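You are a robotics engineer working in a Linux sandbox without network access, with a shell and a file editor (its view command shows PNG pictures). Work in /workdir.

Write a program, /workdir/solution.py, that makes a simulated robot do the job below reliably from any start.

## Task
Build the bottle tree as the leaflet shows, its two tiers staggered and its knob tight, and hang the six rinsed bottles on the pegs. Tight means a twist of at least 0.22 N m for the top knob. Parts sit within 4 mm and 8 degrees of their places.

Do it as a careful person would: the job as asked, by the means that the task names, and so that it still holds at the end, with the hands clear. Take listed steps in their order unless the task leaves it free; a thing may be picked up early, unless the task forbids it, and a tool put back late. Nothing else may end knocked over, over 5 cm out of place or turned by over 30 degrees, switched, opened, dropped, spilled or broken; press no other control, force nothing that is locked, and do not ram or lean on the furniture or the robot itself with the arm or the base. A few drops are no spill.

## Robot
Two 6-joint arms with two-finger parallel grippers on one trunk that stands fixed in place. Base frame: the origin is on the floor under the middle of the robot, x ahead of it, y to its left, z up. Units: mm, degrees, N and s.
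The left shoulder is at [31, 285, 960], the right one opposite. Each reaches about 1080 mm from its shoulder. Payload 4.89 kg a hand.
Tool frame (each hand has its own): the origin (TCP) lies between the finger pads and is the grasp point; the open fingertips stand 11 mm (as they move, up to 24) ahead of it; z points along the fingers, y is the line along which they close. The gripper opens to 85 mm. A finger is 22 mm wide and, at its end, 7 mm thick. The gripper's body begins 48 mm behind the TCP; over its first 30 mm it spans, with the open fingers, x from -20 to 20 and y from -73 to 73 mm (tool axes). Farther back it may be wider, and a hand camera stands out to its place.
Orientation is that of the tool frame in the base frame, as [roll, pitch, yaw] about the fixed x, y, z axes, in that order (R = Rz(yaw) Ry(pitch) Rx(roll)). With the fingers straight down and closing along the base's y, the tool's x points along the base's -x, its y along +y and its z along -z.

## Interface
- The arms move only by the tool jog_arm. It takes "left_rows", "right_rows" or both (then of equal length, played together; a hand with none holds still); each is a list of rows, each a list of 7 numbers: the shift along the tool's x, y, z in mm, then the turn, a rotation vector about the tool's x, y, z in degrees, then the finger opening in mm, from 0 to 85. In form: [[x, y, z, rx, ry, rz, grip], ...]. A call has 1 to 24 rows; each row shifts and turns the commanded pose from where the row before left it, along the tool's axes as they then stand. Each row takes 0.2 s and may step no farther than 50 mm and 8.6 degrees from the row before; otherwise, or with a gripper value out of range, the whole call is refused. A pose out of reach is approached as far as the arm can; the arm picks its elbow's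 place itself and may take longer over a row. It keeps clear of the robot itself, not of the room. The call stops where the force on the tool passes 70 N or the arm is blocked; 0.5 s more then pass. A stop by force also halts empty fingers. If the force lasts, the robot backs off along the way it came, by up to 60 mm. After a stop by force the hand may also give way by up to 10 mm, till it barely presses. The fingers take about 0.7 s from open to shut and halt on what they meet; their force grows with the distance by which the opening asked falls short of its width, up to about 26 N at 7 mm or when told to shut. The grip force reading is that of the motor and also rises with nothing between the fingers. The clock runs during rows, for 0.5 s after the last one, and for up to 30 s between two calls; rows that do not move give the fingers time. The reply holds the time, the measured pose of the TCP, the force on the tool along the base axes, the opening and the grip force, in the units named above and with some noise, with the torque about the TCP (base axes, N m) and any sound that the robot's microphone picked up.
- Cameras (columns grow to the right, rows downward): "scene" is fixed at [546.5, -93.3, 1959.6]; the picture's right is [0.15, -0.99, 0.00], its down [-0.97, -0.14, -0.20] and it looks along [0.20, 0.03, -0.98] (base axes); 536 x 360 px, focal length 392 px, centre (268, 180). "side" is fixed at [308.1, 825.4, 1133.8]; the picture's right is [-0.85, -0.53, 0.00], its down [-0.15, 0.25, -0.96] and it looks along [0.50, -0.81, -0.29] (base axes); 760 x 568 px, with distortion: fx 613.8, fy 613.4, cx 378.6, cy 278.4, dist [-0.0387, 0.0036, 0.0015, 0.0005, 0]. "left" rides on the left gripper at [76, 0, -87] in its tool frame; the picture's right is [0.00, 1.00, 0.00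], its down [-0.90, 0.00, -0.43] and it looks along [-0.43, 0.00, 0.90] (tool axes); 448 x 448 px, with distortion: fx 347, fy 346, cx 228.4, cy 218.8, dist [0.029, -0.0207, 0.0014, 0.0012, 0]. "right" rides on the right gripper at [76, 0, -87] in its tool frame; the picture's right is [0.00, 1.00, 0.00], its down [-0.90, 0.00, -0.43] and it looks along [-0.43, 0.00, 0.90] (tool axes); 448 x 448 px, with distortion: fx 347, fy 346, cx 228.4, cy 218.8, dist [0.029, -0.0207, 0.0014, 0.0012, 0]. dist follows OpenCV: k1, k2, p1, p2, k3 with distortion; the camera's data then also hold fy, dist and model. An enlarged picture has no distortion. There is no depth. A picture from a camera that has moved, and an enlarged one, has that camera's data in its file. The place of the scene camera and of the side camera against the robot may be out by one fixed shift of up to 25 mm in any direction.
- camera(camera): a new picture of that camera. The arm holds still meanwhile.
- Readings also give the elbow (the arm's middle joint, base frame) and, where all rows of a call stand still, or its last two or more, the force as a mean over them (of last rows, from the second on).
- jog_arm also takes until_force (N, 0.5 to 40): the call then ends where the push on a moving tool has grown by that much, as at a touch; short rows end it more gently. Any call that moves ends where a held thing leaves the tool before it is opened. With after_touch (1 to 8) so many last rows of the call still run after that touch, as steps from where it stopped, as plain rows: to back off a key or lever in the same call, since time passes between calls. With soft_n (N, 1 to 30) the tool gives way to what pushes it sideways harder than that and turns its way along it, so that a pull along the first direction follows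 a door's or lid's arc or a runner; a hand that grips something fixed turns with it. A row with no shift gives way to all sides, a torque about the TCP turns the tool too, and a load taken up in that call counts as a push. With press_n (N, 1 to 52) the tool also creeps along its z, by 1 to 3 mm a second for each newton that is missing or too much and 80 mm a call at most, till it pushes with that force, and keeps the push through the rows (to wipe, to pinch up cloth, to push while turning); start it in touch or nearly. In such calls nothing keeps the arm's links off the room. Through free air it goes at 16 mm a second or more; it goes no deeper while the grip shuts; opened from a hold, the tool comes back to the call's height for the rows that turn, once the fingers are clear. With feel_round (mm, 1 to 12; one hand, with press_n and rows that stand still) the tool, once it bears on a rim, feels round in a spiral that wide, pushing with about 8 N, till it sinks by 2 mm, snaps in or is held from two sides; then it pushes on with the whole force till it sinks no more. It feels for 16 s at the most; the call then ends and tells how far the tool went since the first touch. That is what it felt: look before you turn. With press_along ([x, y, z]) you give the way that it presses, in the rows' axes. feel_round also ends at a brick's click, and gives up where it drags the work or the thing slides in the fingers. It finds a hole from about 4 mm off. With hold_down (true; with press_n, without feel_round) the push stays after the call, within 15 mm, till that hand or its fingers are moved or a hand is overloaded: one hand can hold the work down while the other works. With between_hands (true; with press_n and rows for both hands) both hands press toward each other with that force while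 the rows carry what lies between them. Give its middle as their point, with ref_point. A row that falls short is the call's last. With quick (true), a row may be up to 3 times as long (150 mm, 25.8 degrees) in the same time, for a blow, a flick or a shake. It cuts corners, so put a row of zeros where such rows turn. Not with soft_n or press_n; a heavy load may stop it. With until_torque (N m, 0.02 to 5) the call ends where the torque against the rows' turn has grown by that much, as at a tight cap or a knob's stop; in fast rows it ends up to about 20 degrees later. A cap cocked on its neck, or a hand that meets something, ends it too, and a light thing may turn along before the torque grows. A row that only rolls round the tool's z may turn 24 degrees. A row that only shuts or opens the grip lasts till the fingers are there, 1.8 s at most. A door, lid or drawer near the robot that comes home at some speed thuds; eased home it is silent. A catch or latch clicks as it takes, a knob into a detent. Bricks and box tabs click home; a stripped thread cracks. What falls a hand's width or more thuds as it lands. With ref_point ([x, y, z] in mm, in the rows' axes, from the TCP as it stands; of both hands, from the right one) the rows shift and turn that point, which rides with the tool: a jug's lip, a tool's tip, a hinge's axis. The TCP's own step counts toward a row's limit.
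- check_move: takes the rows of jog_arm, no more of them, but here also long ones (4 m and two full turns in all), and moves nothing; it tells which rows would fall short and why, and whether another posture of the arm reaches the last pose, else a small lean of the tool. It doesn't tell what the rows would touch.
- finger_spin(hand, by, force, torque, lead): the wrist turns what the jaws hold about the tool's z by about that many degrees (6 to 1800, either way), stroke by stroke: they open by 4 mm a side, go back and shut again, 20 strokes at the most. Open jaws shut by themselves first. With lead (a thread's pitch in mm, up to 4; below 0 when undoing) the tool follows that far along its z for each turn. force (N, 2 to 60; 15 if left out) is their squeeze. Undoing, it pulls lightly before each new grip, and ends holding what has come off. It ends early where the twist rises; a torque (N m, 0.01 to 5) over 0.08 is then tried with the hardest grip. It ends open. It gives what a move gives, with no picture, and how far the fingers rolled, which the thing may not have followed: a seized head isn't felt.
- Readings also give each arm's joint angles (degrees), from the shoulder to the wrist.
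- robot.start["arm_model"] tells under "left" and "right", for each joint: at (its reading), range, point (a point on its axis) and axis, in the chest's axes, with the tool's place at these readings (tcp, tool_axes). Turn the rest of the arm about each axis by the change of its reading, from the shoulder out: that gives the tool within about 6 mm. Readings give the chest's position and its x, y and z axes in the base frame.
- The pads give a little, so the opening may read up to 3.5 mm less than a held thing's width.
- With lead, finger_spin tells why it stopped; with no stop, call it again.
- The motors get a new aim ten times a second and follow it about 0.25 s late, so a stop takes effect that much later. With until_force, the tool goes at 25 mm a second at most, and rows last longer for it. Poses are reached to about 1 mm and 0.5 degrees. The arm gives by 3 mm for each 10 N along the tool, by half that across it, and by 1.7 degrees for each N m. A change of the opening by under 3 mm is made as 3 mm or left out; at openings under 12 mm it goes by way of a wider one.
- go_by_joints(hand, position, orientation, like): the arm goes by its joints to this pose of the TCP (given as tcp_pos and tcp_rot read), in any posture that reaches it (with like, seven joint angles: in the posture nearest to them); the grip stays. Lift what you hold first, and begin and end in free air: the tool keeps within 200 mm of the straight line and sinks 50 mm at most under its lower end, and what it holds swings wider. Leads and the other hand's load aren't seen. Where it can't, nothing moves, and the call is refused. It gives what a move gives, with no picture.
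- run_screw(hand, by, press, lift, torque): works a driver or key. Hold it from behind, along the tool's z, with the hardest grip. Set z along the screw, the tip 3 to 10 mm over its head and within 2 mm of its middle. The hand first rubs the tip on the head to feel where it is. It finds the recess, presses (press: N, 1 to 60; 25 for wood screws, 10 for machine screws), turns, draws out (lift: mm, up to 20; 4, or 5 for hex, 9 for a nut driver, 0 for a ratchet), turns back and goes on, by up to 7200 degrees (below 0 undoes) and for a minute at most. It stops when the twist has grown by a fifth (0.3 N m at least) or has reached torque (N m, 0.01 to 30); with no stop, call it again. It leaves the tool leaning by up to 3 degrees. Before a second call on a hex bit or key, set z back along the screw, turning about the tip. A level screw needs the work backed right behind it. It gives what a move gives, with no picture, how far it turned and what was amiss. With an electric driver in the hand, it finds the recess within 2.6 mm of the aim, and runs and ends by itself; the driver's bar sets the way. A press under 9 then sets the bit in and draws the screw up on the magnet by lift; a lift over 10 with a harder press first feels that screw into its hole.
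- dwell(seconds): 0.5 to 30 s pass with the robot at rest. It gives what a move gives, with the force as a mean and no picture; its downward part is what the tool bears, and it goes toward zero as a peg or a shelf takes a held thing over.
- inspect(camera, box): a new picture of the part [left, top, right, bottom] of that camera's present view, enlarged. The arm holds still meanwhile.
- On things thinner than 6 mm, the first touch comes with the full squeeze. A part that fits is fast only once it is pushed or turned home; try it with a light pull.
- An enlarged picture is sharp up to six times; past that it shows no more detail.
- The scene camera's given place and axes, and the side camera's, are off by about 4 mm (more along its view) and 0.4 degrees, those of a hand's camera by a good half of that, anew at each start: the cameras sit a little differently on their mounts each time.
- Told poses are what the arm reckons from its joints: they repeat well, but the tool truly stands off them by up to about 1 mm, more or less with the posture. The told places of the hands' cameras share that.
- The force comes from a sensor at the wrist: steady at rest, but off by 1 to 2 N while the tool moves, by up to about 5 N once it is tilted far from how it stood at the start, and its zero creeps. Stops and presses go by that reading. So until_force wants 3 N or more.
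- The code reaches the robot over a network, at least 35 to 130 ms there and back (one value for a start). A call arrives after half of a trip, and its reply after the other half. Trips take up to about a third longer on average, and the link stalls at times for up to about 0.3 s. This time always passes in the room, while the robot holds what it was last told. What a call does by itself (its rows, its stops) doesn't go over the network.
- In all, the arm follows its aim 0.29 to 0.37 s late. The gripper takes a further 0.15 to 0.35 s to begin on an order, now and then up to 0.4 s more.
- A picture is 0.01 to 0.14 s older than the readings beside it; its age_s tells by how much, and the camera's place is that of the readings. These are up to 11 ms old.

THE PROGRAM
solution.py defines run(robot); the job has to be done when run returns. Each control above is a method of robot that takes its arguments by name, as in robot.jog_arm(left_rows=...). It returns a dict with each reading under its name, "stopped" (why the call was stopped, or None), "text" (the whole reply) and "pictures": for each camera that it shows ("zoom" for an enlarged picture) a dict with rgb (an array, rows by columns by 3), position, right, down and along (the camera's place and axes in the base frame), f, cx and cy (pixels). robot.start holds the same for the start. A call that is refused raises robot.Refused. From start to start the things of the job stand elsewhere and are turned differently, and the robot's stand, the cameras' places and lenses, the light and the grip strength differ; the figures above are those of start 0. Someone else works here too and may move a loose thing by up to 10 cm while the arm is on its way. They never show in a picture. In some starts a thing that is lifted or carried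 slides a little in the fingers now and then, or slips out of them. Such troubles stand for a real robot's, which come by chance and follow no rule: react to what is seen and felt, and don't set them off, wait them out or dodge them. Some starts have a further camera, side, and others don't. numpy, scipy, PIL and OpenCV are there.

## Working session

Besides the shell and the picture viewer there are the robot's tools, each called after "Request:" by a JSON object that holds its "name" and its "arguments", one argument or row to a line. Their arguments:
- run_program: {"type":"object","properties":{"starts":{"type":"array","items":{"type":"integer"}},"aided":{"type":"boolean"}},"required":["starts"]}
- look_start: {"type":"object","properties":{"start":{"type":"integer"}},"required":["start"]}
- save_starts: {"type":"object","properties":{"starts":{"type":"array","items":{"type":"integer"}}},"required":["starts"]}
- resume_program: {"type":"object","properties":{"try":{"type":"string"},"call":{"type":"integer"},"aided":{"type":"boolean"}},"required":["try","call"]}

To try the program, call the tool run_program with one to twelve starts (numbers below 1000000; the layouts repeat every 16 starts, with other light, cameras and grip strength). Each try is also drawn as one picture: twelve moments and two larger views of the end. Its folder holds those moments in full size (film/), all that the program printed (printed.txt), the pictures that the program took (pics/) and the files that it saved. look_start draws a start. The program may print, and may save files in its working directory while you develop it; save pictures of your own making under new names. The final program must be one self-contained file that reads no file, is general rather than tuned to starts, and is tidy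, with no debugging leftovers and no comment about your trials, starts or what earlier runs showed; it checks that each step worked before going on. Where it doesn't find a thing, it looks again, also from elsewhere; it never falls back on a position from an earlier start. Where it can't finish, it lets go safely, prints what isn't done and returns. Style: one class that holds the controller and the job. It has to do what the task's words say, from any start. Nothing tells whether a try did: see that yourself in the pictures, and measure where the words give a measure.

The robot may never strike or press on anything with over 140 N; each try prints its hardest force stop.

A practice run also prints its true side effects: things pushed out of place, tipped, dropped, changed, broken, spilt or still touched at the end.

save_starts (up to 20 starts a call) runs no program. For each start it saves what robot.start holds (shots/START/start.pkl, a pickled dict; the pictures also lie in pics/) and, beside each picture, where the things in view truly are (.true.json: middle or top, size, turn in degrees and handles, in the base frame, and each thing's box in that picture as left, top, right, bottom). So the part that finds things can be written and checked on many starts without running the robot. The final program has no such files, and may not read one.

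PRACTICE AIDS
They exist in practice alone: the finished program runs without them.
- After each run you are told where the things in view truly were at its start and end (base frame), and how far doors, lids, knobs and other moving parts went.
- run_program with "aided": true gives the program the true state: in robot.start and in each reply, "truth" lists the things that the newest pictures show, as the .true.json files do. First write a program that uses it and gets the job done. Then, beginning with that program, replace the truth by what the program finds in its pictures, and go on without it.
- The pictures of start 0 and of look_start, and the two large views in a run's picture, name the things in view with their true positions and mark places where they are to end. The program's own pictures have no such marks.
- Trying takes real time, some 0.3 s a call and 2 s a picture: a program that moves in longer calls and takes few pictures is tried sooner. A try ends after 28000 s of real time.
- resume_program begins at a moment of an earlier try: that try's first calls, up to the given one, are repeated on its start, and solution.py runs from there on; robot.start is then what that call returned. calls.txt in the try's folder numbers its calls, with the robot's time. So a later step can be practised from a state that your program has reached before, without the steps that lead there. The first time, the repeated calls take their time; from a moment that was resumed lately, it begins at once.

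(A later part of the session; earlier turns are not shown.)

```bash
cd /workdir; sed -n 1,480p dev/main.py
```

```text
"""Builds the bottle tree, tightens its knob and hangs the six bottles on its pegs.

Things are found in the scene camera's picture and measured by fitting their outlines to
enlarged pictures. Poses are 4 x 4 matrices in the base frame; units are mm, degrees and N.
A part's own z runs along its bore, so every part goes home along -z of its seat.
"""
from contextlib import suppress
from copy import copy
from itertools import product
from types import SimpleNamespace as Record

import cv2
import numpy as np
from numpy.linalg import inv, norm
from scipy.ndimage import gaussian_filter, gaussian_filter1d, map_coordinates, maximum_filter
from scipy.spatial.transform import Rotation

X, Y, Z = np.eye(3)
SIDE = {"left": 1, "right": -1}
OTHER = {"left": "right", "right": "left"}
UPPER_ARM, FOREARM, WRIST_ACROSS, WRIST_ALONG, TOOL_LENGTH = 425.0, 392.0, 134.0, 100.0, 242.2
JOINT_RANGE = np.array([[-165, -90, 0, -62, 14, -171], [165, 108, 160, 268, 166, 171]])
WORK_AREA = np.array([[560, -680], [1300, 680]])
WORK_MIDDLE = np.array([880.0, 0.0, 740.0])
DISH_COLOUR = np.array([1.06, 1.0, 0.89])

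STACK = (("sleeve", 22), ("tier", 62), ("sleeve", 98), ("tier", 138), ("knob", 174))
POST_TOP, STUD_TOP, KNOB_START, KNOB_HEIGHT, PITCH = 173.3, 188, 183, 33, 1.5
PEG_LENGTH, CRADLE_TOP, DISH_FLOOR = 78, 12, 8
ENTRY_GAP, BACK_OFF, LIFT, REACH = 12, 60, 70, 1050
FLAT, FREE = (6, 6, 0.3, 0.1, 0.1, 8), (4, 4, 8, 20, 20, 10)  # spreads of a thing at rest in a fit
BEARING_TWIST = 0.12
TIGHT_TWISTS = (0.48, 0.35, 0.33, 0.31, 0.29)  # N m: the first felt once, or the second twice, and so on
ATTEMPTS = 5


# ---------------------------------------------------------------- geometry

def unit(vector):
    return vector / (norm(vector, axis=-1, keepdims=True) + 1e-12)


def pose(shift=(0, 0, 0), turn=(0, 0, 0)):
    """Poses from shifts and rotation vectors."""
    shift, turn = np.broadcast_arrays(shift, turn)
    result = np.zeros(shift.shape[:-1] + (4, 4))
    rotation = Rotation.from_rotvec(np.radians(turn).reshape(-1, 3)).as_matrix()
    result[..., :3, :3] = rotation.reshape(shift.shape[:-1] + (3, 3))
    result[..., :3, 3] = shift
    result[..., 3, 3] = 1
    return result


def spin(angles):
    return pose(turn=np.multiply.outer(angles, Z))


def rise(heights):
    return pose(np.multiply.outer(heights, Z))


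def offset(start, end):
    """Shift and rotation vector that lead from one pose to another, in the first one's axes."""
    step = inv(start) @ end
    return step[..., :3, 3], Rotation.from_matrix(step[..., :3, :3]).as_rotvec(degrees=True)


def angle(first, second):
    return np.degrees(np.arccos(np.clip(first @ second, -1, 1)))


def transform(at, points):
    return points @ np.swapaxes(at[..., :3, :3], -1, -2) + at[..., None, :3, 3]


def move_balls(at, balls):
    """Balls are rows of x, y, z and radius."""
    return np.c_[transform(at, balls[:, :3]), balls[:, 3]]


def rod(length, radius, at=np.eye(4), ring=0):
    """A cylinder along z of a pose; with ring, a tube of that radius and half that wall."""
    return [*at[:3, 3], *at[:3, 2], length, radius, ring]


def move_rods(at, rods):
    return np.c_[transform(at, rods[:, :3]), rods[:, 3:6] @ at[:3, :3].T, rods[:, 6:]]


def rod_distance(points, rods):
    """Signed distance from points to the nearest rod."""
    points, rods = points.astype(np.float32), rods.astype(np.float32)
    start, axis, (length, radius, ring) = rods[:, :3], rods[:, 3:6], rods[:, 6:].T
    along = points @ axis.T - (start * axis).sum(1)
    square = (points ** 2).sum(-1)[..., None] - 2 * points @ start.T + (start ** 2).sum(1)
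    radial = abs(np.sqrt(np.maximum(square - along ** 2, 0)) - ring) - radius
    axial = abs(along - length / 2) - length / 2
    outside = np.sqrt(np.maximum(radial, 0) ** 2 + np.maximum(axial, 0) ** 2)
    return (outside + np.minimum(np.maximum(radial, axial), 0)).min(-1)


# ---------------------------------------------------------------- the arms

def shoulder(hand):
    return np.array([60.0, 420.0 * SIDE[hand], 960.0])


def arm_plane(heading):
    cos, sin = np.cos(heading), np.sin(heading)
    return np.stack([cos, sin, 0 * cos], -1), np.stack([-sin, cos, 0 * cos], -1)


def solve_arm(hand, tool):
    """Joint angles for tool poses, and the reserve (about mm) to the limits of the arm."""
    side, x, z = SIDE[hand], tool[..., :3, 0], tool[..., :3, 2]
    wrist = tool[..., :3, 3] - TOOL_LENGTH * z - shoulder(hand)
    heading = np.arctan2(wrist[..., 1], wrist[..., 0]) + side * np.arcsin(
        np.minimum(WRIST_ACROSS / norm(wrist[..., :2], axis=-1), 1))
    ahead, across = arm_plane(heading)
    link = unit(np.cross(z, across))
    end = wrist - WRIST_ALONG * link
    out, up = (end * ahead).sum(-1), end[..., 2]
    stretch = np.hypot(out, up)
    bend = np.arccos(np.clip(
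        (stretch ** 2 - UPPER_ARM ** 2 - FOREARM ** 2) / (2 * UPPER_ARM * FOREARM), -1, 1))
    lift = np.arctan2(out, up) - np.arctan2(FOREARM * np.sin(bend), UPPER_ARM + FOREARM * np.cos(bend))
    nod = lift + bend - np.arctan2((link * ahead).sum(-1), link[..., 2]) + np.pi / 2
    swing = np.arccos(np.clip(-side * (z * across).sum(-1), -1, 1))
    roll = np.arctan2(side * (np.cross(link, x) * z).sum(-1), -(x * link).sum(-1))
    joints = np.degrees(np.stack([-side * heading, lift, bend, nod, swing, roll], -1))
    joints[..., 3] = (joints[..., 3] + 77) % 360 - 77
    room = 2 * np.minimum(joints - JOINT_RANGE[0] + [0, 0, 90, 0, 0, 0], JOINT_RANGE[1] - joints)
    return joints, np.minimum(room.min(-1), UPPER_ARM + FOREARM - 2 - stretch)


def place_arm(hand, joints):
    """Tool poses for joint angles, and the centres of balls that cover forearm and wrist."""
    side = SIDE[hand]
    turn, lift, bend, nod, swing, roll = np.moveaxis(np.radians(joints), -1, 0)[..., None]
    ahead, across = arm_plane(-side * turn[..., 0])
    upper, fore, link = (np.sin(a) * ahead + np.cos(a) * Z
                         for a in (lift, lift + bend, lift + bend - nod + np.pi / 2))
    elbow = shoulder(hand) + UPPER_ARM * upper
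    end = elbow + FOREARM * fore
    corner = end - WRIST_ACROSS * side * across
    z = np.sin(swing) * np.cross(across, link) - side * np.cos(swing) * across
    x = side * np.sin(roll) * np.cross(z, link) - np.cos(roll) * link
    tool = pose(corner + WRIST_ALONG * link + TOOL_LENGTH * z)
    tool[..., :3, :3] = np.stack([x, np.cross(z, x), z], -1)
    centres = [elbow + FOREARM * fore * part for part in (0.25, 0.4, 0.55, 0.7, 0.85, 1)]
    centres += [(end + corner) / 2, corner - 20 * link, corner + 45 * link]
    return tool, np.stack(centres, -2)


ARM_RADIUS = 55


def hand_balls(opening):
    """Balls that cover a hand, in its tool frame."""
    pad, tip = opening / 2, 22 - 11 * (opening / 85) ** 3
    knuckle, joint = np.array([pad + 26, tip - 52]), np.array([58 + opening / 14, -72 - opening / 4])
    link, root = np.array([pad + 6, tip - 44]), np.array([13, -82])
    half = [(x, pad + 3.5, tip - 4, 4) for x in (-7, 0, 7)]
    half += [(x, pad + 6.5, tip - back, 7) for x in (-4.5, 4.5) for back in (13, 22, 31, 40)]
    half += [(x, pad + 16, tip - 48, 9) for x in (-6, 6)]
    half += [(0, *point, 14) for point in np.linspace(knuckle, joint, 4)]
    half += [(x, *point, 9) for x in (-11, 11) for point in np.linspace(link, root, 5)[1:4]]
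    half += [(0, 14, -71, 19), (0, 26, -90, 20), (-45, 8, -96, 14), (-45, 8, -115, 14), (80, 8, -103, 20)]
    middle = [(55, 0, -117, 9), (0, 0, -128, 43), (0, 0, -160, 45), (0, 0, -195, 47), (0, 0, -250, 55)]
    return np.r_[half, np.multiply(half, [1, -1, 1, 1]), middle]


def leaning(lean, flip=0):
    """A tool pose that points down z of a frame, leaning towards its x, with y level."""
    return pose(turn=(180 - lean) * Y) @ spin(flip)


# ---------------------------------------------------------------- the things

def lathe(*profile, corners=40, at=np.eye(4)):
    """The corners of a convex turned piece with a profile of (radius, height) pairs."""
    rim = spin(np.arange(corners) * 360 / corners)[:, :3, 0]
    return transform(at, np.concatenate([radius * rim + height * Z for radius, height in profile]))


def make_kind(colour, groups, rods, middle, blob, rests, turns, grasps, **more):
    """A kind of thing: groups of convex pieces that share an outline, and rods for its bulk.

    Rests are families of poses in which it can lie, the usual one first. Turns and flips leave its
    shape as it is. Marks are the outlines that show once it is mounted; haze is how unsharp they are.
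    """
    rods = np.array(rods, float)
    balls = []
    for *start, ax, ay, az, length, radius, ring in rods:
        if not ring and radius < 2 * length:
            inset = min(radius, length / 2)
            for along in np.linspace(inset, length - inset, int(np.ceil(length / radius))):
                balls.append([*(start + along * np.array([ax, ay, az])), radius])
    tools, grips, widths, costs = map(np.array, zip(*grasps))
    return Record(
        colour=colour, groups=groups, rods=rods, balls=np.array(balls), middle=middle * Z, blob=blob,
        size=norm(np.concatenate(groups[0]) - middle * Z, axis=1).max(), rests=rests, turns=turns,
        grasps=Record(tools=tools, grips=grips, widths=widths, costs=costs), width=widths[0],
        **{"marks": groups, "haze": 0, "flips": [], "lift": LIFT, **more})


def make_grasps(width, along, leans, depth=0, rolls=(0,), at=np.eye(4), extra=0):
    """Grasps across a round piece along z of a pose. Each list starts with the best choice."""
    grasps = []
    for height, lean, roll, flip in product(along, leans, rolls, (0, 180)):
        grip = at @ pose(height * Z, roll * Z)
        cost = abs(height - along[0]) / 12 + abs(lean - leans[0]) / 15 + flip / 180 + abs(roll) / 30
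        grasps.append((grip @ leaning(lean, flip) @ rise(depth), grip, width, cost + extra))
    return grasps


def lying(height, tilt, headings):
    return rise(height) @ spin(headings) @ pose(turn=-tilt * Y)


def make_kinds():
    collar = pose((50, 0, 34), 38 * Y)
    pegs = spin([0, 120, 240]) @ collar
    under = transform(collar, np.array([[9, 0, -4.4], [-9, 0, -4.4]]))
    fin = np.array([[18, 0, 0], [34, 0, 0], [18, 0, 30], *under])
    fin = np.r_[fin + 6 * Y, fin - 6 * Y]
    tier = [lathe((21.8, 0), (21.8, 36))]
    for turn, peg in zip(spin([0, 120, 240]), pegs):
        tier += [lathe((6.5, 0), (6.5, PEG_LENGTH - 5), (3.5, PEG_LENGTH), corners=20, at=peg),
                 lathe((14, -4.4), (14, 0), corners=24, at=peg), transform(turn, fin)]
    hexagon = dict(corners=6, at=spin(30))
    chamfer = (12.7, POST_TOP - 7), (9.25, POST_TOP)
    post = [lathe((12.7, 22), *chamfer, **hexagon),
            lathe((4.9, POST_TOP), (4.9, STUD_TOP - 1), (4.2, STUD_TOP), corners=20)]
    bottle = [lathe((11.3, 0.5), (13, 2), (13, 11.5)), lathe((11.3, 1), (11.3, 42)),
              lathe((11.3, 42), (14.3, 56)),
              lathe((14.3, 56), (22.4, 71), (25.6, 85), (25.6, 186), (24.5, 189))]
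    upright, around, leans = spin([0]), spin(range(0, 360, 15)), (0, 15, -15, 30, -30, 45, -45)
    return pegs, {
        "base": make_kind(
            "pale", [[lathe((119.8, 2), (125, 28), corners=72)], post, [lathe(*chamfer, **hexagon)]],
            [rod(28, 3, ring=122), rod(DISH_FLOOR, 122), rod(22, 30), rod(POST_TOP, 12.7), rod(STUD_TOP, 5)],
            middle=25, blob=70, rests=[upright], turns=spin(range(0, 360, 60)), opening=56,
            grasps=make_grasps(22, (70, 85), (50, 40, 60), at=spin(30))),
        "sleeve": make_kind(
            "pale", [[lathe((20, 0), (20, 40))]], [rod(40, 20)], marks=[[lathe((13.8, 40))]],
            middle=25, blob=13, count=2, rests=[upright, lying(20, 90, range(0, 180, 20))],
            turns=around, flips=[lying(40, 180, 0)], opening=58, lift=20,
            grasps=make_grasps(40, (25,), (50, 45, 55, 60))
            + make_grasps(40, (24,), (55, 45, 65, 30, 0, 90), depth=-7, extra=60)
            + make_grasps(40, (0,), (0,), depth=-4, at=pose(20 * Z, 90 * X), extra=90)),
        "tier": make_kind(
            "red", [tier],
            [rod(36, 22)] + [rod(PEG_LENGTH, 6.5, peg) for peg in pegs]
            + [rod(30, 14, peg @ rise(-30)) for peg in pegs],
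            middle=30, blob=20, count=2, rests=[spin(range(0, 120, 5)), lying(19, 59, range(0, 360, 6))],
            turns=spin([0, 120, 240]), opening=40,
            grasps=make_grasps(13, (45,), leans, rolls=range(-90, 91, 15), at=collar)
            + make_grasps(13, (66,), leans, depth=-10, rolls=range(-90, 91, 15), at=collar, extra=90)),
        "knob": make_kind(
            "red", [[lathe((19.8, 0), (19.8, 25.6), (18, 27.8), (13.5, 30.4), (8.5, 32), (2, 32.8))]],
            [rod(KNOB_HEIGHT, 20)], middle=25, blob=13, count=1,
            rests=[upright, lying(20, 90, range(0, 360, 30)), lying(KNOB_HEIGHT, 180, [0])],
            turns=around, opening=58, lift=20,
            grasps=make_grasps(40, (26,), (30, 20, 40, 50))
            + make_grasps(40, (19,), (50, 35, 65, 0, 90), depth=-7, extra=60)
            + make_grasps(40, (13,), (130, 145, 115), depth=-7, extra=60)
            + make_grasps(KNOB_HEIGHT, (0,), (0,), depth=-4, at=pose(KNOB_HEIGHT / 2 * Z, 90 * X), extra=90)),
        "bottle": make_kind(
            "green", [bottle], [rod(60, 14), rod(20, 22, rise(55)), rod(120, 27, rise(70))],
            middle=112, blob=22, haze=1.3, count=6, rests=[lying(32, 90, range(0, 360, 6))],
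            turns=around, opening=70,
            grasps=make_grasps(54, (112, 100, 124, 90, 135), (75, 90, 60, 105, 45, 120, 30), depth=-5)),
    }


PEGS, KINDS = make_kinds()


def make_thing(name, at, carrier=None):
    return Record(name=name, kind=KINDS[name], pose=at, carrier=carrier)


def middle_of(thing):
    return transform(thing.pose, thing.kind.middle[None])[0]


def balls_of(thing):
    return move_balls(thing.pose, thing.kind.balls)


def lay_thing(name, rest, spot):
    """A thing in a pose of rest, with its middle over a spot."""
    middle = middle_of(make_thing(name, rest))
    return make_thing(name, pose(spot - middle * (X + Y)) @ rest)


# ---------------------------------------------------------------- pictures

def colour_level(colour, rgb):
    """How far pixels have a colour: about 0 on the table and 1 on a thing of that colour."""
    r, g, b = np.moveaxis(rgb, -1, 0)
    if colour == "red":
        level = ((r - g) / (r + g + 15) - 0.1) / 0.4
    elif colour == "green":
        level = ((g - r) / (g + r + 15) + (2 * g - r - b) / (2 * g + r + b + 30)) / 0.3
    else:
        level = ((b - g) / (b + g + 15) + 0.25 - np.maximum((r - g) / (r + g + 15) - 0.2, 0)) / 0.2
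    return np.clip(level, -0.1, 1.3)


def camera_pose(picture):
    at = pose(picture["position"])
    axes = np.stack([picture["right"], picture["down"], picture["along"]], 1)
    at[:3, :3] = Rotation.from_matrix(axes).as_matrix()
    return at


def project(shot, points):
    """Pixels and depths of points."""
    local = (points - shot.pose[:3, 3]) @ shot.pose[:3, :3]
    return shot.f * local[:, :2] / local[:, 2:] + shot.centre, local[:, 2]


def silhouette(shot, things, corner=(0, 0), size=None):
    """A mask of the pixels that things cover, in the whole picture or a square part of it."""
    mask = np.zeros((size, size) if size else shot.rgb.shape[:2], np.uint8)
    for thing in things:
        for piece in thing.kind.groups[0]:
            pixels, depth = project(shot, transform(thing.pose, piece))
            if depth.min() > 15:
                hull = cv2.convexHull(np.round((pixels - corner) * 8).astype(np.int32))
                cv2.fillConvexPoly(mask, hull, 1, shift=3)
    return mask


def group_outline(shot, pieces, spacing=5):
    """Points on the common outline of convex pieces, with outward normals in the picture."""
    hulls = []
    for piece in pieces:
        pixels, depth = project(shot, piece)
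        if depth.min() > 15:
            order = cv2.convexHull(pixels.astype(np.float32), returnPoints=False)[:, 0]
            sides = np.roll(pixels[order], -1, 0) - pixels[order]
            hulls.append(Record(corners=piece[order], pixels=pixels[order], lengths=norm(sides, axis=1),
                                normals=unit(sides[:, ::-1] * [1, -1])))
    points, normals = [np.zeros((0, 3))], [np.zeros((0, 2))]
    for hull in hulls:
        ends = np.cumsum(hull.lengths)
        along = np.arange(spacing / 2, ends[-1], spacing)
        side = np.searchsorted(ends, along)
        rest = ((ends[side] - along) / hull.lengths[side])[:, None]
        point = hull.corners[side] * rest + np.roll(hull.corners, -1, 0)[side] * (1 - rest)
        pixel, normal = project(shot, point)[0], hull.normals[side]
        keep = ((pixel > 5) & (pixel < np.subtract(shot.rgb.shape[1::-1], 6))).all(1)
        for other in hulls:
            if other is not hull:
                beyond = (pixel + 2 * normal) @ other.normals.T - (other.pixels * other.normals).sum(1)
                keep &= beyond.max(1) > 1
        points.append(point[keep])
        normals.append(normal[keep])
    return np.concatenate(points), np.concatenate(normals)


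def outline(shot, thing, others):
    """The part of a thing's outline that nothing hides and that borders on another colour."""
    found = [group_outline(shot, [transform(thing.pose, piece) for piece in group])
             for group in thing.kind.groups]
    points, normals = (np.concatenate(part) for part in zip(*found))
    balls = np.concatenate([shot.arms, *map(balls_of, others)])
    rays, centres, radii = points - shot.pose[:3, 3], balls[:, :3] - shot.pose[:3, 3], balls[:, 3]
    along = unit(rays) @ centres.T
    nearest = np.minimum(along, norm(rays, axis=1)[:, None])
    gap = (centres ** 2).sum(1) - 2 * along * nearest + nearest ** 2
    seen = ~((gap < (radii + 1) ** 2) & (along > radii)).any(1)
    if thing.kind.colour != "pale":
        alike = silhouette(shot, [other for other in others if other.kind.colour == thing.kind.colour])
        column, row = (project(shot, points)[0] + 3 * normals).astype(int).T
        seen &= alike[row, column] == 0
    return points[seen], normals[seen]


def find_edges(shot, colour, pixels, normals, reach):
    """Distances along the normals to where a thing of that colour ends, and where one was found."""
    steps = np.arange(-reach - 3, reach + 3.1, 0.5)
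    line = pixels[:, None] + steps[:, None] * normals[:, None]
    rgb = np.stack([map_coordinates(plane, [line[..., 1], line[..., 0]], order=1, mode="nearest")
                    for plane in np.moveaxis(shot.rgb, -1, 0)], -1)
    level = colour_level(colour, rgb)
    if colour == "green":
        # Glass fades out towards its outline and has bright spots: its outermost tint counts.
        tint = 2 * np.minimum(gaussian_filter1d(level, 1.5, axis=1), 0.35)
        level = np.maximum.accumulate(tint[:, ::-1], axis=1)[:, ::-1]
    strength = -6 * gaussian_filter1d(level, 2, axis=1, order=1)
    change = strength if colour == "green" else norm(gaussian_filter1d(rgb, 1.6, axis=1, order=1), axis=2)
    if colour == "pale":
        strength = np.maximum(strength, 0) + 20 * change / (norm(rgb, axis=2) + 60)
    rows = np.arange(len(pixels))
    rough = (strength * np.exp(-0.5 * (steps / reach) ** 2) * (abs(steps) <= reach)).argmax(1)
    near = abs(np.arange(len(steps)) - rough[:, None]) <= 3
    best = np.clip((change * near).argmax(1), 1, len(steps) - 2)
    before, peak, after = (change[rows, best + shift] for shift in (-1, 0, 1))
    fraction = np.clip(0.5 * (before - after) / (before - 2 * peak + after - 1e-6), -1, 1)
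    return steps[best] + 0.5 * fraction, strength[rows, rough] > 0.25


def leverage(frame, points, pull):
    """Change of the residuals with a shift and a turn of the points about a frame."""
    axes = frame[:3, :3]
    return np.c_[pull @ axes, np.radians(np.cross(points - frame[:3, 3], pull)) @ axes]


def body(things, frame, spread, riders=()):
    """Things that move as one in a fit, by about that spread in the axes of the frame."""
    starts = [(thing, thing.pose) for thing in (*things, *riders)]
    return Record(things=things, frame=frame, spread=spread, starts=starts)


def fit_outlines(shots, bodies, everything, reaches, cameras=()):
    """Moves the bodies, and the mounts of the cameras given, till outlines and edges agree.

    Each body is told how many points of its outline were in view and which share lay on an edge.
    """
    blocks = [*bodies, *shots, *cameras]
    slots = {id(block): slice(6 * i, 6 * i + 6) for i, block in enumerate(blocks)}
    stiffness = np.concatenate([block.spread for block in blocks]) ** -2.0
    state = np.zeros(len(stiffness))
    mounts = {id(camera): camera.error for camera in cameras}

    def moved(block):
        return pose(*state[slots[id(block)]].reshape(2, 3))

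    def settle():
        for camera in cameras:
            camera.error = mounts[id(camera)] @ moved(camera)
        for shot in shots:
            shot.pose = shot.told @ shot.camera.error @ moved(shot)
        for part in bodies:
            for thing, start in part.starts:
                thing.pose = part.frame @ moved(part) @ inv(part.frame) @ start

    for reach in reaches:
        settle()
        slopes, misses = [np.zeros((0, len(state)))], [np.zeros(0)]
        for part in bodies:
            part.seen, matched = 0, 0
            for shot, thing in product(shots, part.things):
                points, normals = outline(shot, thing, [other for other in everything if other is not thing])
                if not len(points):
                    continue
                pixels, depth = project(shot, points)
                scale = shot.f / np.median(depth)
                window = np.clip(max(reach, 2 * thing.kind.haze) * scale, 2.5, 45)
                miss, found = find_edges(shot, thing.kind.colour, pixels, normals, window)
                part.seen += len(points)
                matched += (found & (abs(miss) < max(1.2, max(0.6, thing.kind.haze) * scale))).sum()
                slant = ((pixels - shot.centre) * normals).sum(1)
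                pull = np.c_[shot.f * normals, -slant] / depth[:, None] @ shot.pose[:3, :3].T
                slope = np.zeros((len(points), len(state)))
                slope[:, slots[id(part)]] = leverage(part.frame, points, pull)
                for block in (shot, shot.camera):
                    if id(block) in slots:
                        slope[:, slots[id(block)]] = -leverage(shot.pose, points, pull)
                slopes.append(slope[found] / (0.4 * window))
                misses.append(miss[found] / (0.4 * window))
            part.support = matched / max(part.seen, 1)
        slope, miss = np.concatenate(slopes), np.concatenate(misses)
        step = np.zeros(len(state))
        for _ in range(6):
            weight = 0.5 / (1 + (miss - slope @ step) ** 2) ** 2
            normal = slope.T @ (slope * weight[:, None]) + np.diag(stiffness)
            step = np.linalg.solve(normal, slope.T @ (weight * miss) - stiffness * state)
        state += step
    settle()
    for part in bodies:
        part.shift = state[slots[id(part)]][:3]


def hole_shows(shots, knob):
    """Whether the knob's underside is dark in its middle."""
```

```bash
cd /workdir; sed -n 480,960p dev/main.py
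```

```text
    """Whether the knob's underside is dark in its middle."""
    underside, shades = transform(knob.pose, lathe((2.5, 0), (11, 0), corners=8)), []
    for shot in shots:
        red = map_coordinates(shot.rgb[..., 0], project(shot, underside)[0].T[::-1], order=1, mode="nearest")
        shades.append(np.median(red[:8]) / (np.median(red[8:]) + 1))
    return np.median(shades) < 0.72


def on_plane(shot, pixel, height):
    ray = shot.pose[:3, :3] @ np.append((pixel - shot.centre) / shot.f, 1)
    return shot.pose[:3, 3] + ray * (height - shot.pose[2, 3]) / min(ray[2], -1e-3)


def search(shot, name, table, known):
    """For each place where a thing of that name may lie, the likeliest first, guesses at its pose."""
    kind = KINDS[name]
    level = colour_level(kind.colour, shot.rgb)
    alike = [thing for thing in known if thing.kind.colour == kind.colour]
    level[cv2.dilate(silhouette(shot, alike), np.ones((5, 5))) > 0] = 0
    scale = shot.f / norm(on_plane(shot, shot.centre, table) - shot.pose[:3, 3])
    blobs = gaussian_filter(level, kind.blob * scale) - gaussian_filter(level, 2.5 * kind.blob * scale)
    peaks = np.argwhere((blobs == maximum_filter(blobs, int(2 * kind.blob * scale) + 1)) & (blobs > 0.08))
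    half, play = int((7 * kind.blob + 20) * scale), int(1.5 * kind.blob * scale) + 2
    padded = np.pad(level, half + play)
    band = np.ones((2 * int(5 * scale + 1.5) + 1,) * 2)

    def guess(seed, rest):
        height = middle_of(make_thing(name, rest))[2]
        thing = lay_thing(name, rest, on_plane(shot, seed, table + height) - height * Z)
        inside = silhouette(shot, [thing], seed - half, 2 * half + 1)
        ring = cv2.dilate(inside, band) - inside
        template = inside / max(inside.sum(), 1) - ring / max(ring.sum(), 1)
        patch = padded[seed[1]:, seed[0]:][:2 * (half + play) + 1, :2 * (half + play) + 1]
        _, score, _, best = cv2.minMaxLoc(cv2.matchTemplate(patch, template.astype(np.float32), cv2.TM_CCORR))
        thing = lay_thing(name, rest, on_plane(shot, seed + best - play, table + height) - height * Z)
        thing.score = score
        return thing

    places = []
    for seed in sorted(peaks[:, ::-1], key=lambda peak: -blobs[peak[1], peak[0]]):
        spot = on_plane(shot, seed, table + 30)[:2]
        if len(places) < 16 and ((spot > WORK_AREA[0]) & (spot < WORK_AREA[1])).all():
            usual, *others = (sorted((guess(seed, rest) for rest in family), key=lambda thing: -thing.score)
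                              for family in kind.rests)
            guesses = sum((family[:12] for family in others), usual[:1])
            places.append((max(thing.score for thing in guesses), guesses))
    return [guesses for score, guesses in sorted(places, key=lambda place: -place[0])[:10] if score > 0.15]


# ---------------------------------------------------------------- the job

class BottleTree:
    """The controller and the job. A step that fails raises RuntimeError and is tried again."""

    def __init__(self, robot):
        self.robot = robot
        self.readings = robot.start
        self.opening = dict.fromkeys(SIDE, 85.0)
        self.cameras = {}
        for name in ("scene", *SIDE):
            picture = robot.start["pictures"][name]
            carrier = self.tool(name) if name in SIDE else np.eye(4)
            self.cameras[name] = Record(
                mount=inv(carrier) @ camera_pose(picture), error=np.eye(4), f=picture["f"],
                centre=np.array([picture["cx"], picture["cy"]]),
                size=np.array(picture["rgb"].shape[1::-1]), gain=np.ones(3),
                spread=np.repeat((2.5, 0.3) if name in SIDE else (12, 0.5), 3))
        self.table = WORK_MIDDLE[2]
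        self.base = self.base_home = None
        self.mounted, self.loose = [], []
        self.layout = []  # the loose things as they lay at first
        self.bumps = []  # rods where a finger has met something
        self.held = None
        self.tight = False

    # ------------------------------------------------------------ moving

    def tool(self, hand):
        at = pose(self.readings[hand + "_tcp_pos"])
        at[:3, :3] = Rotation.from_euler("xyz", self.readings[hand + "_tcp_rot"], degrees=True).as_matrix()
        return at

    def force(self, hand):
        return np.array(self.readings[hand + "_wrist_force"])

    def follow(self, hand, path, **options):
        """Goes along poses, the first being the present one. False if the robot stopped it."""
        rows = np.c_[(*offset(path[:-1], path[1:]), np.full(len(path) - 1, self.opening[hand]))].round(4).tolist()
        for first in range(0, len(rows), 24):
            try:
                self.readings = self.robot.jog_arm(**{hand + "_rows": rows[first:first + 24]}, **options)
            except self.robot.Refused as refusal:
                raise RuntimeError(f"a move was refused: {refusal}") from refusal
            if self.readings["stopped"]:
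                return False
        return True

    def line(self, hand, target, step=40, **options):
        start = self.tool(hand)
        shift, turn = offset(start, target)
        parts = np.linspace(0, 1, int(max(norm(shift) / step, norm(turn) / 8)) + 2)[:, None]
        return self.follow(hand, start @ pose(parts * shift, parts * turn), **options)

    def settle(self, hand, target, slack=0.7):
        """Ends a move in free air at its target."""
        for _ in range(2):
            shift, turn = offset(self.tool(hand), target)
            if norm(shift) < slack and norm(turn) < slack:
                return
            self.require(self.line(hand, target))

    def grip(self, hand, opening):
        self.opening[hand] = float(opening)
        self.follow(hand, np.array([self.tool(hand)] * 2))

    def require(self, went):
        if not went:
            raise RuntimeError(self.readings["stopped"])

    def things(self):
        return [thing for thing in (self.base, *self.mounted, *self.loose) if thing]

    def tiers(self):
        return [thing for thing in self.mounted if thing.name == "tier"]

    def arm_balls(self, hand):
        tool = self.tool(hand)
        centres = place_arm(hand, solve_arm(hand, tool)[0])[1]
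        return np.r_[move_balls(tool, hand_balls(self.readings[hand + "_opening"])),
                     np.c_[centres, np.full(len(centres), ARM_RADIUS)]]

    def bulk(self, things):
        """Rods for these things and for the cradles that the bottles lay in."""
        cradles = [rod(CRADLE_TOP, 60, pose((thing.pose @ rise(135))[:3, 3] * (X + Y) + self.table * Z))
                   for thing in self.layout if thing.name == "bottle"]
        rods = [move_rods(thing.pose, thing.kind.rods) for thing in things]
        return np.concatenate([*rods, np.reshape(cradles + self.bumps, (-1, 9))])

    def obstacles(self, hand, without=()):
        things = [thing for thing in self.things() if all(thing is not other for other in without)]
        return np.r_[self.bulk(things), [rod(420, 130, self.tool(OTHER[hand]) @ rise(-380))]]

    def clearance(self, hand, joints, balls, rods, floor):
        """Least distance from the arm, with these balls on its tool, to rods, floor and forearm."""
        tool, arm = place_arm(hand, joints)
        carried = transform(tool, balls[:, :3])
        centres = np.concatenate([carried, arm], -2)
        radii = np.r_[balls[:, 3], np.full(arm.shape[-2], ARM_RADIUS)]
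        room = np.minimum(rod_distance(centres, rods), centres[..., 2] - floor) - radii
        far = balls[:, 2] > -200
        own = norm(carried[..., far, None, :] - arm[..., None, :6, :], axis=-1).min(-1)
        return np.minimum(room.min(-1), (own - balls[far, 3] - ARM_RADIUS).min(-1))

    def strain(self, hand, stations, rods, floor):
        """A cost for each choice of stations (tool poses, opening); infinite if one is barred."""
        solved = [solve_arm(hand, tools) for tools, _ in stations]
        reserve = np.min([reserve for _, reserve in solved], 0)
        cost = np.where(reserve > 0, 40 * np.exp(-np.maximum(reserve, 0) / 15), np.inf)
        for (joints, _), (_, opening) in zip(solved, stations):
            free = np.isfinite(cost)
            if free.any():
                room = self.clearance(hand, joints[free], hand_balls(opening), rods, floor)
                cost[free] += np.where(room > 1, 15 * np.exp(-np.maximum(room, 0) / 5), np.inf)
        return cost + abs(solved[0][0][..., 4] - 90) / 60 + abs(solved[0][0][..., 5]) / 120

    def joint_path(self, hand, start, end, step, turn):
        """Joint angles from start to end, with tool poses no farther apart than step and turn."""
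        shifts, turns = offset(*(place_arm(hand, np.linspace(start, end, 13))[0][part]
                                 for part in (slice(0, -1), slice(1, None))))
        count = 12.2 * max(norm(shifts, axis=1).max() / step, norm(turns, axis=1).max() / turn)
        return np.linspace(start, end, int(count) + 2)

    def travel(self, hand, target):
        """Goes to a pose by the cheapest free way over two via poses."""
        balls, rods = hand_balls(self.opening[hand]), self.obstacles(hand)
        carrying = self.held and self.held.hand == hand
        if carrying:
            balls = np.r_[balls, move_balls(self.held.hold, self.held.thing.kind.balls)]

        def vias(at, other):
            home, onward = (unit((goal - at[:3, 3]) * (X + Y)) for goal in (shoulder(hand), other[:3, 3]))
            shifts = [up * Z for up in (0, 30, 60, 100, 150, 240)]
            shifts += [up * (Z + home) for up in (60, 150, 260)]
            shifts += [up * Z + out * onward for up, out in ((30, 60), (50, 70), (110, 70), (45, 105), (90, 105))]
            joints, reserve = solve_arm(hand, pose(shifts) @ at)
            return [joints[0], *joints[1:][reserve[1:] > 5]]

        def cost(start, end):
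            if start is end:
                return 0
            path = self.joint_path(hand, start, end, 20, 6)
            room = self.clearance(hand, path, balls, rods, self.table)
            if room[1:].min() < min(0, room[0] - 1):
                return np.inf
            x, _, height = (place_arm(hand, path)[0][:, :3, 3] - self.table * Z).T
            if carrying:
                # A load is carried no higher than it needs to be, and away from the table's front.
                toll = height / 50 * (0.6 + np.maximum(self.base.pose[0, 3] - 110 - x, 0) / 60)
            else:
                toll = 2 * (height < 170)
            return 5 + (1 + 30 * np.exp(-room / 14) + toll).sum()

        firsts, lasts = vias(self.tool(hand), target), vias(target, self.tool(hand))
        leave = [cost(firsts[0], via) for via in firsts]
        arrive = [cost(via, lasts[0]) for via in lasts]
        total, i, j = min((leave[i] + cost(firsts[i], lasts[j]) + arrive[j], i, j)
                          for i, j in product(range(len(firsts)), range(len(lasts))))
        if not np.isfinite(total):
            raise RuntimeError(f"no free way for the {hand} hand")
        for start, end in ((firsts[0], firsts[i]), (firsts[i], lasts[j]), (lasts[j], lasts[0])):
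            if start is not end:
                present = solve_arm(hand, self.tool(hand))[0]
                self.require(self.follow(hand, place_arm(hand, self.joint_path(hand, present, end, 45, 8))[0]))
        shift, turn = offset(self.tool(hand), target)
        if norm(shift) > 15 or norm(turn) > 6:
            raise RuntimeError(f"the {hand} hand fell short")

    def aim(self, hand, eye, target, roll=0):
        """The tool pose that puts a hand's camera at eye, looking at target."""
        sight = unit(target - eye)
        heading = np.degrees(np.arctan2(sight[1], sight[0]))
        camera = pose(eye) @ spin(heading) @ leaning(angle(sight, -Z), 90 + roll)
        return camera @ inv(self.cameras[hand].mount)

    def park(self):
        """Both hands go where they hide nothing from the scene camera and can watch the tree."""
        for hand in sorted(SIDE, key=lambda name: -self.tool(name)[0, 3]):
            eye = np.array([390, 400 * SIDE[hand], 1130])
            target = self.aim(hand, eye, WORK_MIDDLE + 120 * Z)
            shift, turn = offset(self.tool(hand), target)
            if norm(shift) > 15 or norm(turn) > 6:
                self.travel(hand, target)

    # ------------------------------------------------------------ looking

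    def take(self, name, target=None, radius=None):
        """An undistorted picture, enlarged to a ball about the target if one is given."""
        camera = self.cameras[name]
        middle, half = camera.size / 2, camera.size / 2
        if target is not None:
            carrier = self.tool(name) if name in SIDE else np.eye(4)
            local = transform(inv(carrier @ camera.mount @ camera.error), target[None])[0]
            depth = max(local[2], 1)
            half = half * np.clip(camera.f * radius / depth / half[1], 1 / 6, 1)
            middle = np.clip(camera.centre + camera.f * local[:2] / depth, half, camera.size - half)
        box = np.round(np.r_[middle - half, middle + half]).astype(int).tolist()
        picture = self.robot.inspect(camera=name, box=box)["pictures"]["zoom"]
        told = camera_pose(picture)
        return Record(
            camera=camera, rgb=(picture["rgb"] * camera.gain).astype(np.float32), f=picture["f"],
            centre=np.array([picture["cx"], picture["cy"]]) - 0.5, told=told, pose=told @ camera.error,
            arms=np.concatenate([self.arm_balls(hand) for hand in SIDE]),
            spread=np.repeat((0.5, 0.06) if name in SIDE else (0.2, 0.02), 3))

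    def fit(self, shots, bodies, reaches=(8, 5, 3, 2, 1.2), cameras=()):
        everything = self.things() + ([self.held.thing] if self.held else [])
        fit_outlines(shots, bodies, everything, reaches, cameras)

    def tree_body(self, spread=(3, 3, 0.5, 0.1, 0.1, 0.3)):
        parts = [thing for thing in self.mounted if thing.name != "bottle"]
        return body([self.base, *parts], self.base.pose, spread, self.mounted)

    def move_tree(self, at):
        step = at @ inv(self.base.pose)
        for thing in (self.base, *self.mounted):
            thing.pose = step @ thing.pose

    def resting_body(self, thing, spread):
        return body([thing], pose(middle_of(thing)), spread)

    def lookouts(self):
        """Cameras that overlook the table: the scene camera first, then the hands, moved over it."""
        self.park()
        yield "scene"
        for hand, x in product(SIDE, (950, 720)):
            eye = np.array([x - 330, 280 * SIDE[hand], 1280])
            self.travel(hand, self.aim(hand, eye, np.array([x, 200 * SIDE[hand], self.table])))
            yield hand
            self.park()

    def find_base(self):
        """Finds where the base stands. Gives how far that is from where it was thought to be."""
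        for camera in self.lookouts():
            shot = self.take(camera)
            for thing, in search(shot, "base", self.table, []):
                found = self.resting_body(thing, (15, 15, 3, 0.1, 0.1, 0.1))
                fit_outlines([shot], [found], [], (20, 12, 8, 5))
                if found.support > 0.6:
                    if not self.base:
                        self.base, self.base_home = thing, thing.pose[:3, 3]
                    shift = thing.pose[:3, 3] - self.base.pose[:3, 3]
                    self.move_tree(pose(shift) @ self.base.pose)
                    self.park()
                    return norm(shift[:2])
        raise RuntimeError("the base is not to be seen")

    def views_of_base(self, hand):
        """Takes a hand's camera round the base. Gives whole views and close ones of the post's top."""
        centre, rods = self.base.pose[:3, 3], self.obstacles(hand)
        home = unit((shoulder(hand) - centre) * (X + Y))
        whole, close = [self.take(hand, centre + 80 * Z, 190)], []
        for turn, slope, roll, distance, height in (
                (-60, 78, 0, 270, 130), (0, 20, 0, 350, 70), (60, 78, 0, 270, 130), (0, 58, -150, 330, 100)):
            for share in (1, 0.8, 0.6):
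                sight = transform(spin(share * turn * SIDE[hand]), home[None])[0]
                eye = height * Z + distance * (np.sin(np.radians(slope)) * sight + np.cos(np.radians(slope)) * Z)
                target = self.aim(hand, centre + eye, centre + height * Z, share * roll * SIDE[hand])
                if self.strain(hand, [(target[None], 85)], rods, self.table + 105)[0] < 30:
                    self.travel(hand, target)
                    whole.append(self.take(hand))
                    close.append(self.take(hand, centre + 165 * Z, 35))
                    break
        self.park()
        return whole, close

    def fit_base(self, shots, details):
        """Fits the base and the cameras' mounts to pictures from all sides. False if they disagree."""
        cameras = list(self.cameras.values())
        errors = [camera.error for camera in cameras]
        self.fit(shots, [self.tree_body((20, 20, 5, 0.05, 0.05, 0.1))], (35, 25, 15, 8, 4, 2), cameras)
        options = []
        for start in self.base.pose @ spin(range(-60, 60, 15)):
            self.move_tree(start)
            tree = self.tree_body((1, 1, 1, 0.05, 0.05, 8))
            self.fit(details, [tree], (4, 2, 1.2, 0.8, 0.5))
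            options.append((tree.support, self.base.pose))
        self.move_tree(max(options, key=lambda option: option[0])[1])
        tree = self.tree_body((3, 3, 3, 0.05, 0.05, 3))
        self.fit(shots + details, [tree], (2, 1.2, 0.8, 0.8), cameras)
        if tree.support < 0.55:
            for camera, error in zip(cameras, errors):
                camera.error = error
        return tree.support >= 0.55

    def calibrate(self):
        """Measures the base from several sides, and with it each camera's mount and colour cast."""
        self.find_base()
        for _ in range(ATTEMPTS):
            shots, details = [self.take("scene", middle_of(self.base), 200)], []
            for hand in SIDE:
                whole, close = self.views_of_base(hand)
                shots += whole
                details += close
            if self.find_base() < 4 and self.fit_base(shots, details):
                break
            print("The views of the base disagree, so it is measured again.")
        else:
            raise RuntimeError("the base could not be measured")
        self.table = self.base.pose[2, 3]
        for camera in self.cameras.values():
            colour = np.median(np.concatenate([shot.rgb[silhouette(shot, [self.base]) > 0]
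                                               for shot in shots if shot.camera is camera]), axis=0)
            camera.gain = camera.gain * DISH_COLOUR * colour[1] / colour

    def track(self):
        """Follows the base where it has been shifted, and the tiers where they have turned."""
        self.park()
        shots = [self.take(camera, self.base.pose[:3, 3] + 90 * Z, 190) for camera in self.cameras]
        base = body([self.base], self.base.pose, (8, 8, 0.5, 0.05, 0.05, 0.3), self.mounted)
        self.fit(shots, [base], (16, 10, 6, 3, 2, 1.2))
        if base.support < 0.6:
            self.calibrate()
            return
        for tier in self.tiers():
            bottles, options = [thing for thing in self.mounted if thing.carrier is tier], []
            for start in tier.pose @ spin([0] if bottles else range(-40, 80, 20)):
                tier.pose = start
                turning = body([tier], start, (0.5, 0.5, 0.5, 0.1, 0.1, 8), bottles)
                self.fit(shots, [turning], (16, 10, 6, 3, 2, 1.2))
                options.append((turning.support, tier.pose))
            tier.pose = max(options, key=lambda option: option[0])[1]

    def missing(self, name):
        known = sum(thing.name == name for thing in self.things())
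        return max(KINDS[name].count - known, 0)

    def views(self, cameras, things):
        """Pictures that are enlarged to take in these things."""
        middles = np.array([middle_of(thing) for thing in things])
        centre = (middles.min(0) + middles.max(0)) / 2
        radius = norm(middles - centre, axis=1).max() + things[0].kind.size + 20
        return [self.take(camera, centre, radius) for camera in cameras]

    def match(self, shots, guess, spread):
        """A guess at a loose thing, fitted to pictures and scored by how far they bear it out."""
        thing = make_thing(guess.name, guess.pose)
        found = self.resting_body(thing, spread)
        self.fit(shots, [found], (12, 8, 5, 3, 2))
        apart = rod_distance(middle_of(thing), self.bulk(self.things())) > 3
        thing.score = found.support * (found.seen > 15 and apart)
        if thing.name == "knob" and thing.pose[2, 2] < -0.8:
            # Upside down, the knob has nearly the same outline as upright.
            thing.score *= 1.25 if hole_shows(shots, thing) else 0.7
        return thing

    def identify(self, camera, guesses):
        """Takes the best of the guesses as a loose thing if all cameras bear it out."""
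        def best(count, things, spread):
            things = [self.match(shots, thing, spread) for thing in things]
            return sorted(things, key=lambda thing: -thing.score)[:count]

        shots = self.views([camera], guesses)
        guesses = [thing for thing in best(40, guesses, FLAT) if thing.score > 0.3]
        if not guesses:
            return
        shots += self.views([other for other in self.cameras if other != camera], guesses)
        for shot in shots:
            shot.spread = np.repeat((1, 0.1), 3)
        flat = best(20, guesses, FLAT)
        free = best(1, flat, FREE)
        for thing in flat:
            usual = angle(thing.pose[:3, 2], Z) - angle(thing.kind.rests[0][0, :3, 2], Z)
            thing.score += 0.15 if abs(usual) < 5 else 0.08
        found = max(flat + free, key=lambda thing: thing.score, default=None)
        if found and found.score > 0.72:
            self.loose.append(found)
            if sum(thing.name == found.name for thing in self.layout) < found.kind.count:
                self.layout.append(make_thing(found.name, found.pose))

    def places(self, shot, name):
        """Guesses, place by place. A sleeve is as pale as the dish, so all of that is tried for it."""
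        centre = self.base.pose[:3, 3]
        for guesses in search(shot, name, self.table, self.things()):
            for thing in guesses:
                if norm((middle_of(thing) - centre)[:2]) < 110:
                    thing.pose = rise(DISH_FLOOR) @ thing.pose
            yield guesses
        if name == "sleeve":
            spots = [np.array([x, y, DISH_FLOOR]) for x, y in product(range(-99, 100, 18), repeat=2)]
            on_rim = self.base.pose @ spin(range(0, 360, 8)) @ pose((81, 0, 24), 53 * Y)
            yield [make_thing(name, at) for at in on_rim] + [
                lay_thing(name, rest, centre + spot) for spot in spots if 42 < norm(spot) < 108
                for family in KINDS[name].rests for rest in family[::2]]

    def find_loose(self, camera):
        """Follows the loose things that are known and searches for the others."""
        shot = self.take(camera)
        for thing in list(self.loose):
            start, found = thing.pose, self.resting_body(thing, (3, 3, 0.3, 0.1, 0.1, 2))
            self.fit([shot], [found], (6, 4))
            thing.pose = start
            if found.seen > 5 and (found.support < 0.75 or norm(found.shift) > 4):
                self.forget(thing)
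                self.identify(camera, [thing])
        for name in ("bottle", "tier", "knob", "sleeve"):
            for guesses in self.places(shot, name) if self.missing(name) else []:
                if self.missing(name):
                    self.identify(camera, guesses)

    def forget(self, thing):
        self.loose = [other for other in self.loose if other is not thing]

    def survey(self, name):
        """Brings the loose things up to date; looks from elsewhere while one of that name is missing."""
        for camera in self.lookouts():
            self.find_loose(camera)
            if not self.missing(name):
                break
        self.park()
        if not self.candidates(name):
            raise RuntimeError(f"no {name} is to be seen")

    def candidates(self, name):
        """The loose things of that name. One that has fallen into the dish goes before the others."""
        things = [thing for thing in self.loose if thing.name == name]
        dish = np.array([rod(POST_TOP, 122, self.base.pose)])
        return [thing for thing in things if rod_distance(balls_of(thing)[:, :3], dish).min() < 0] or things

    # ------------------------------------------------------------ planning

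    def entry_height(self, name, seat):
        """How far along its bore a part stands off its seat before it goes on."""
        if name == "bottle":
            return PEG_LENGTH + ENTRY_GAP
        return self.table + STUD_TOP + ENTRY_GAP - seat[2, 3]

    def way_on(self, name, seat):
        """The poses through which a part goes home."""
        return seat @ rise(np.linspace(self.entry_height(name, seat), 0, 4))

    def way_off(self, thing):
```

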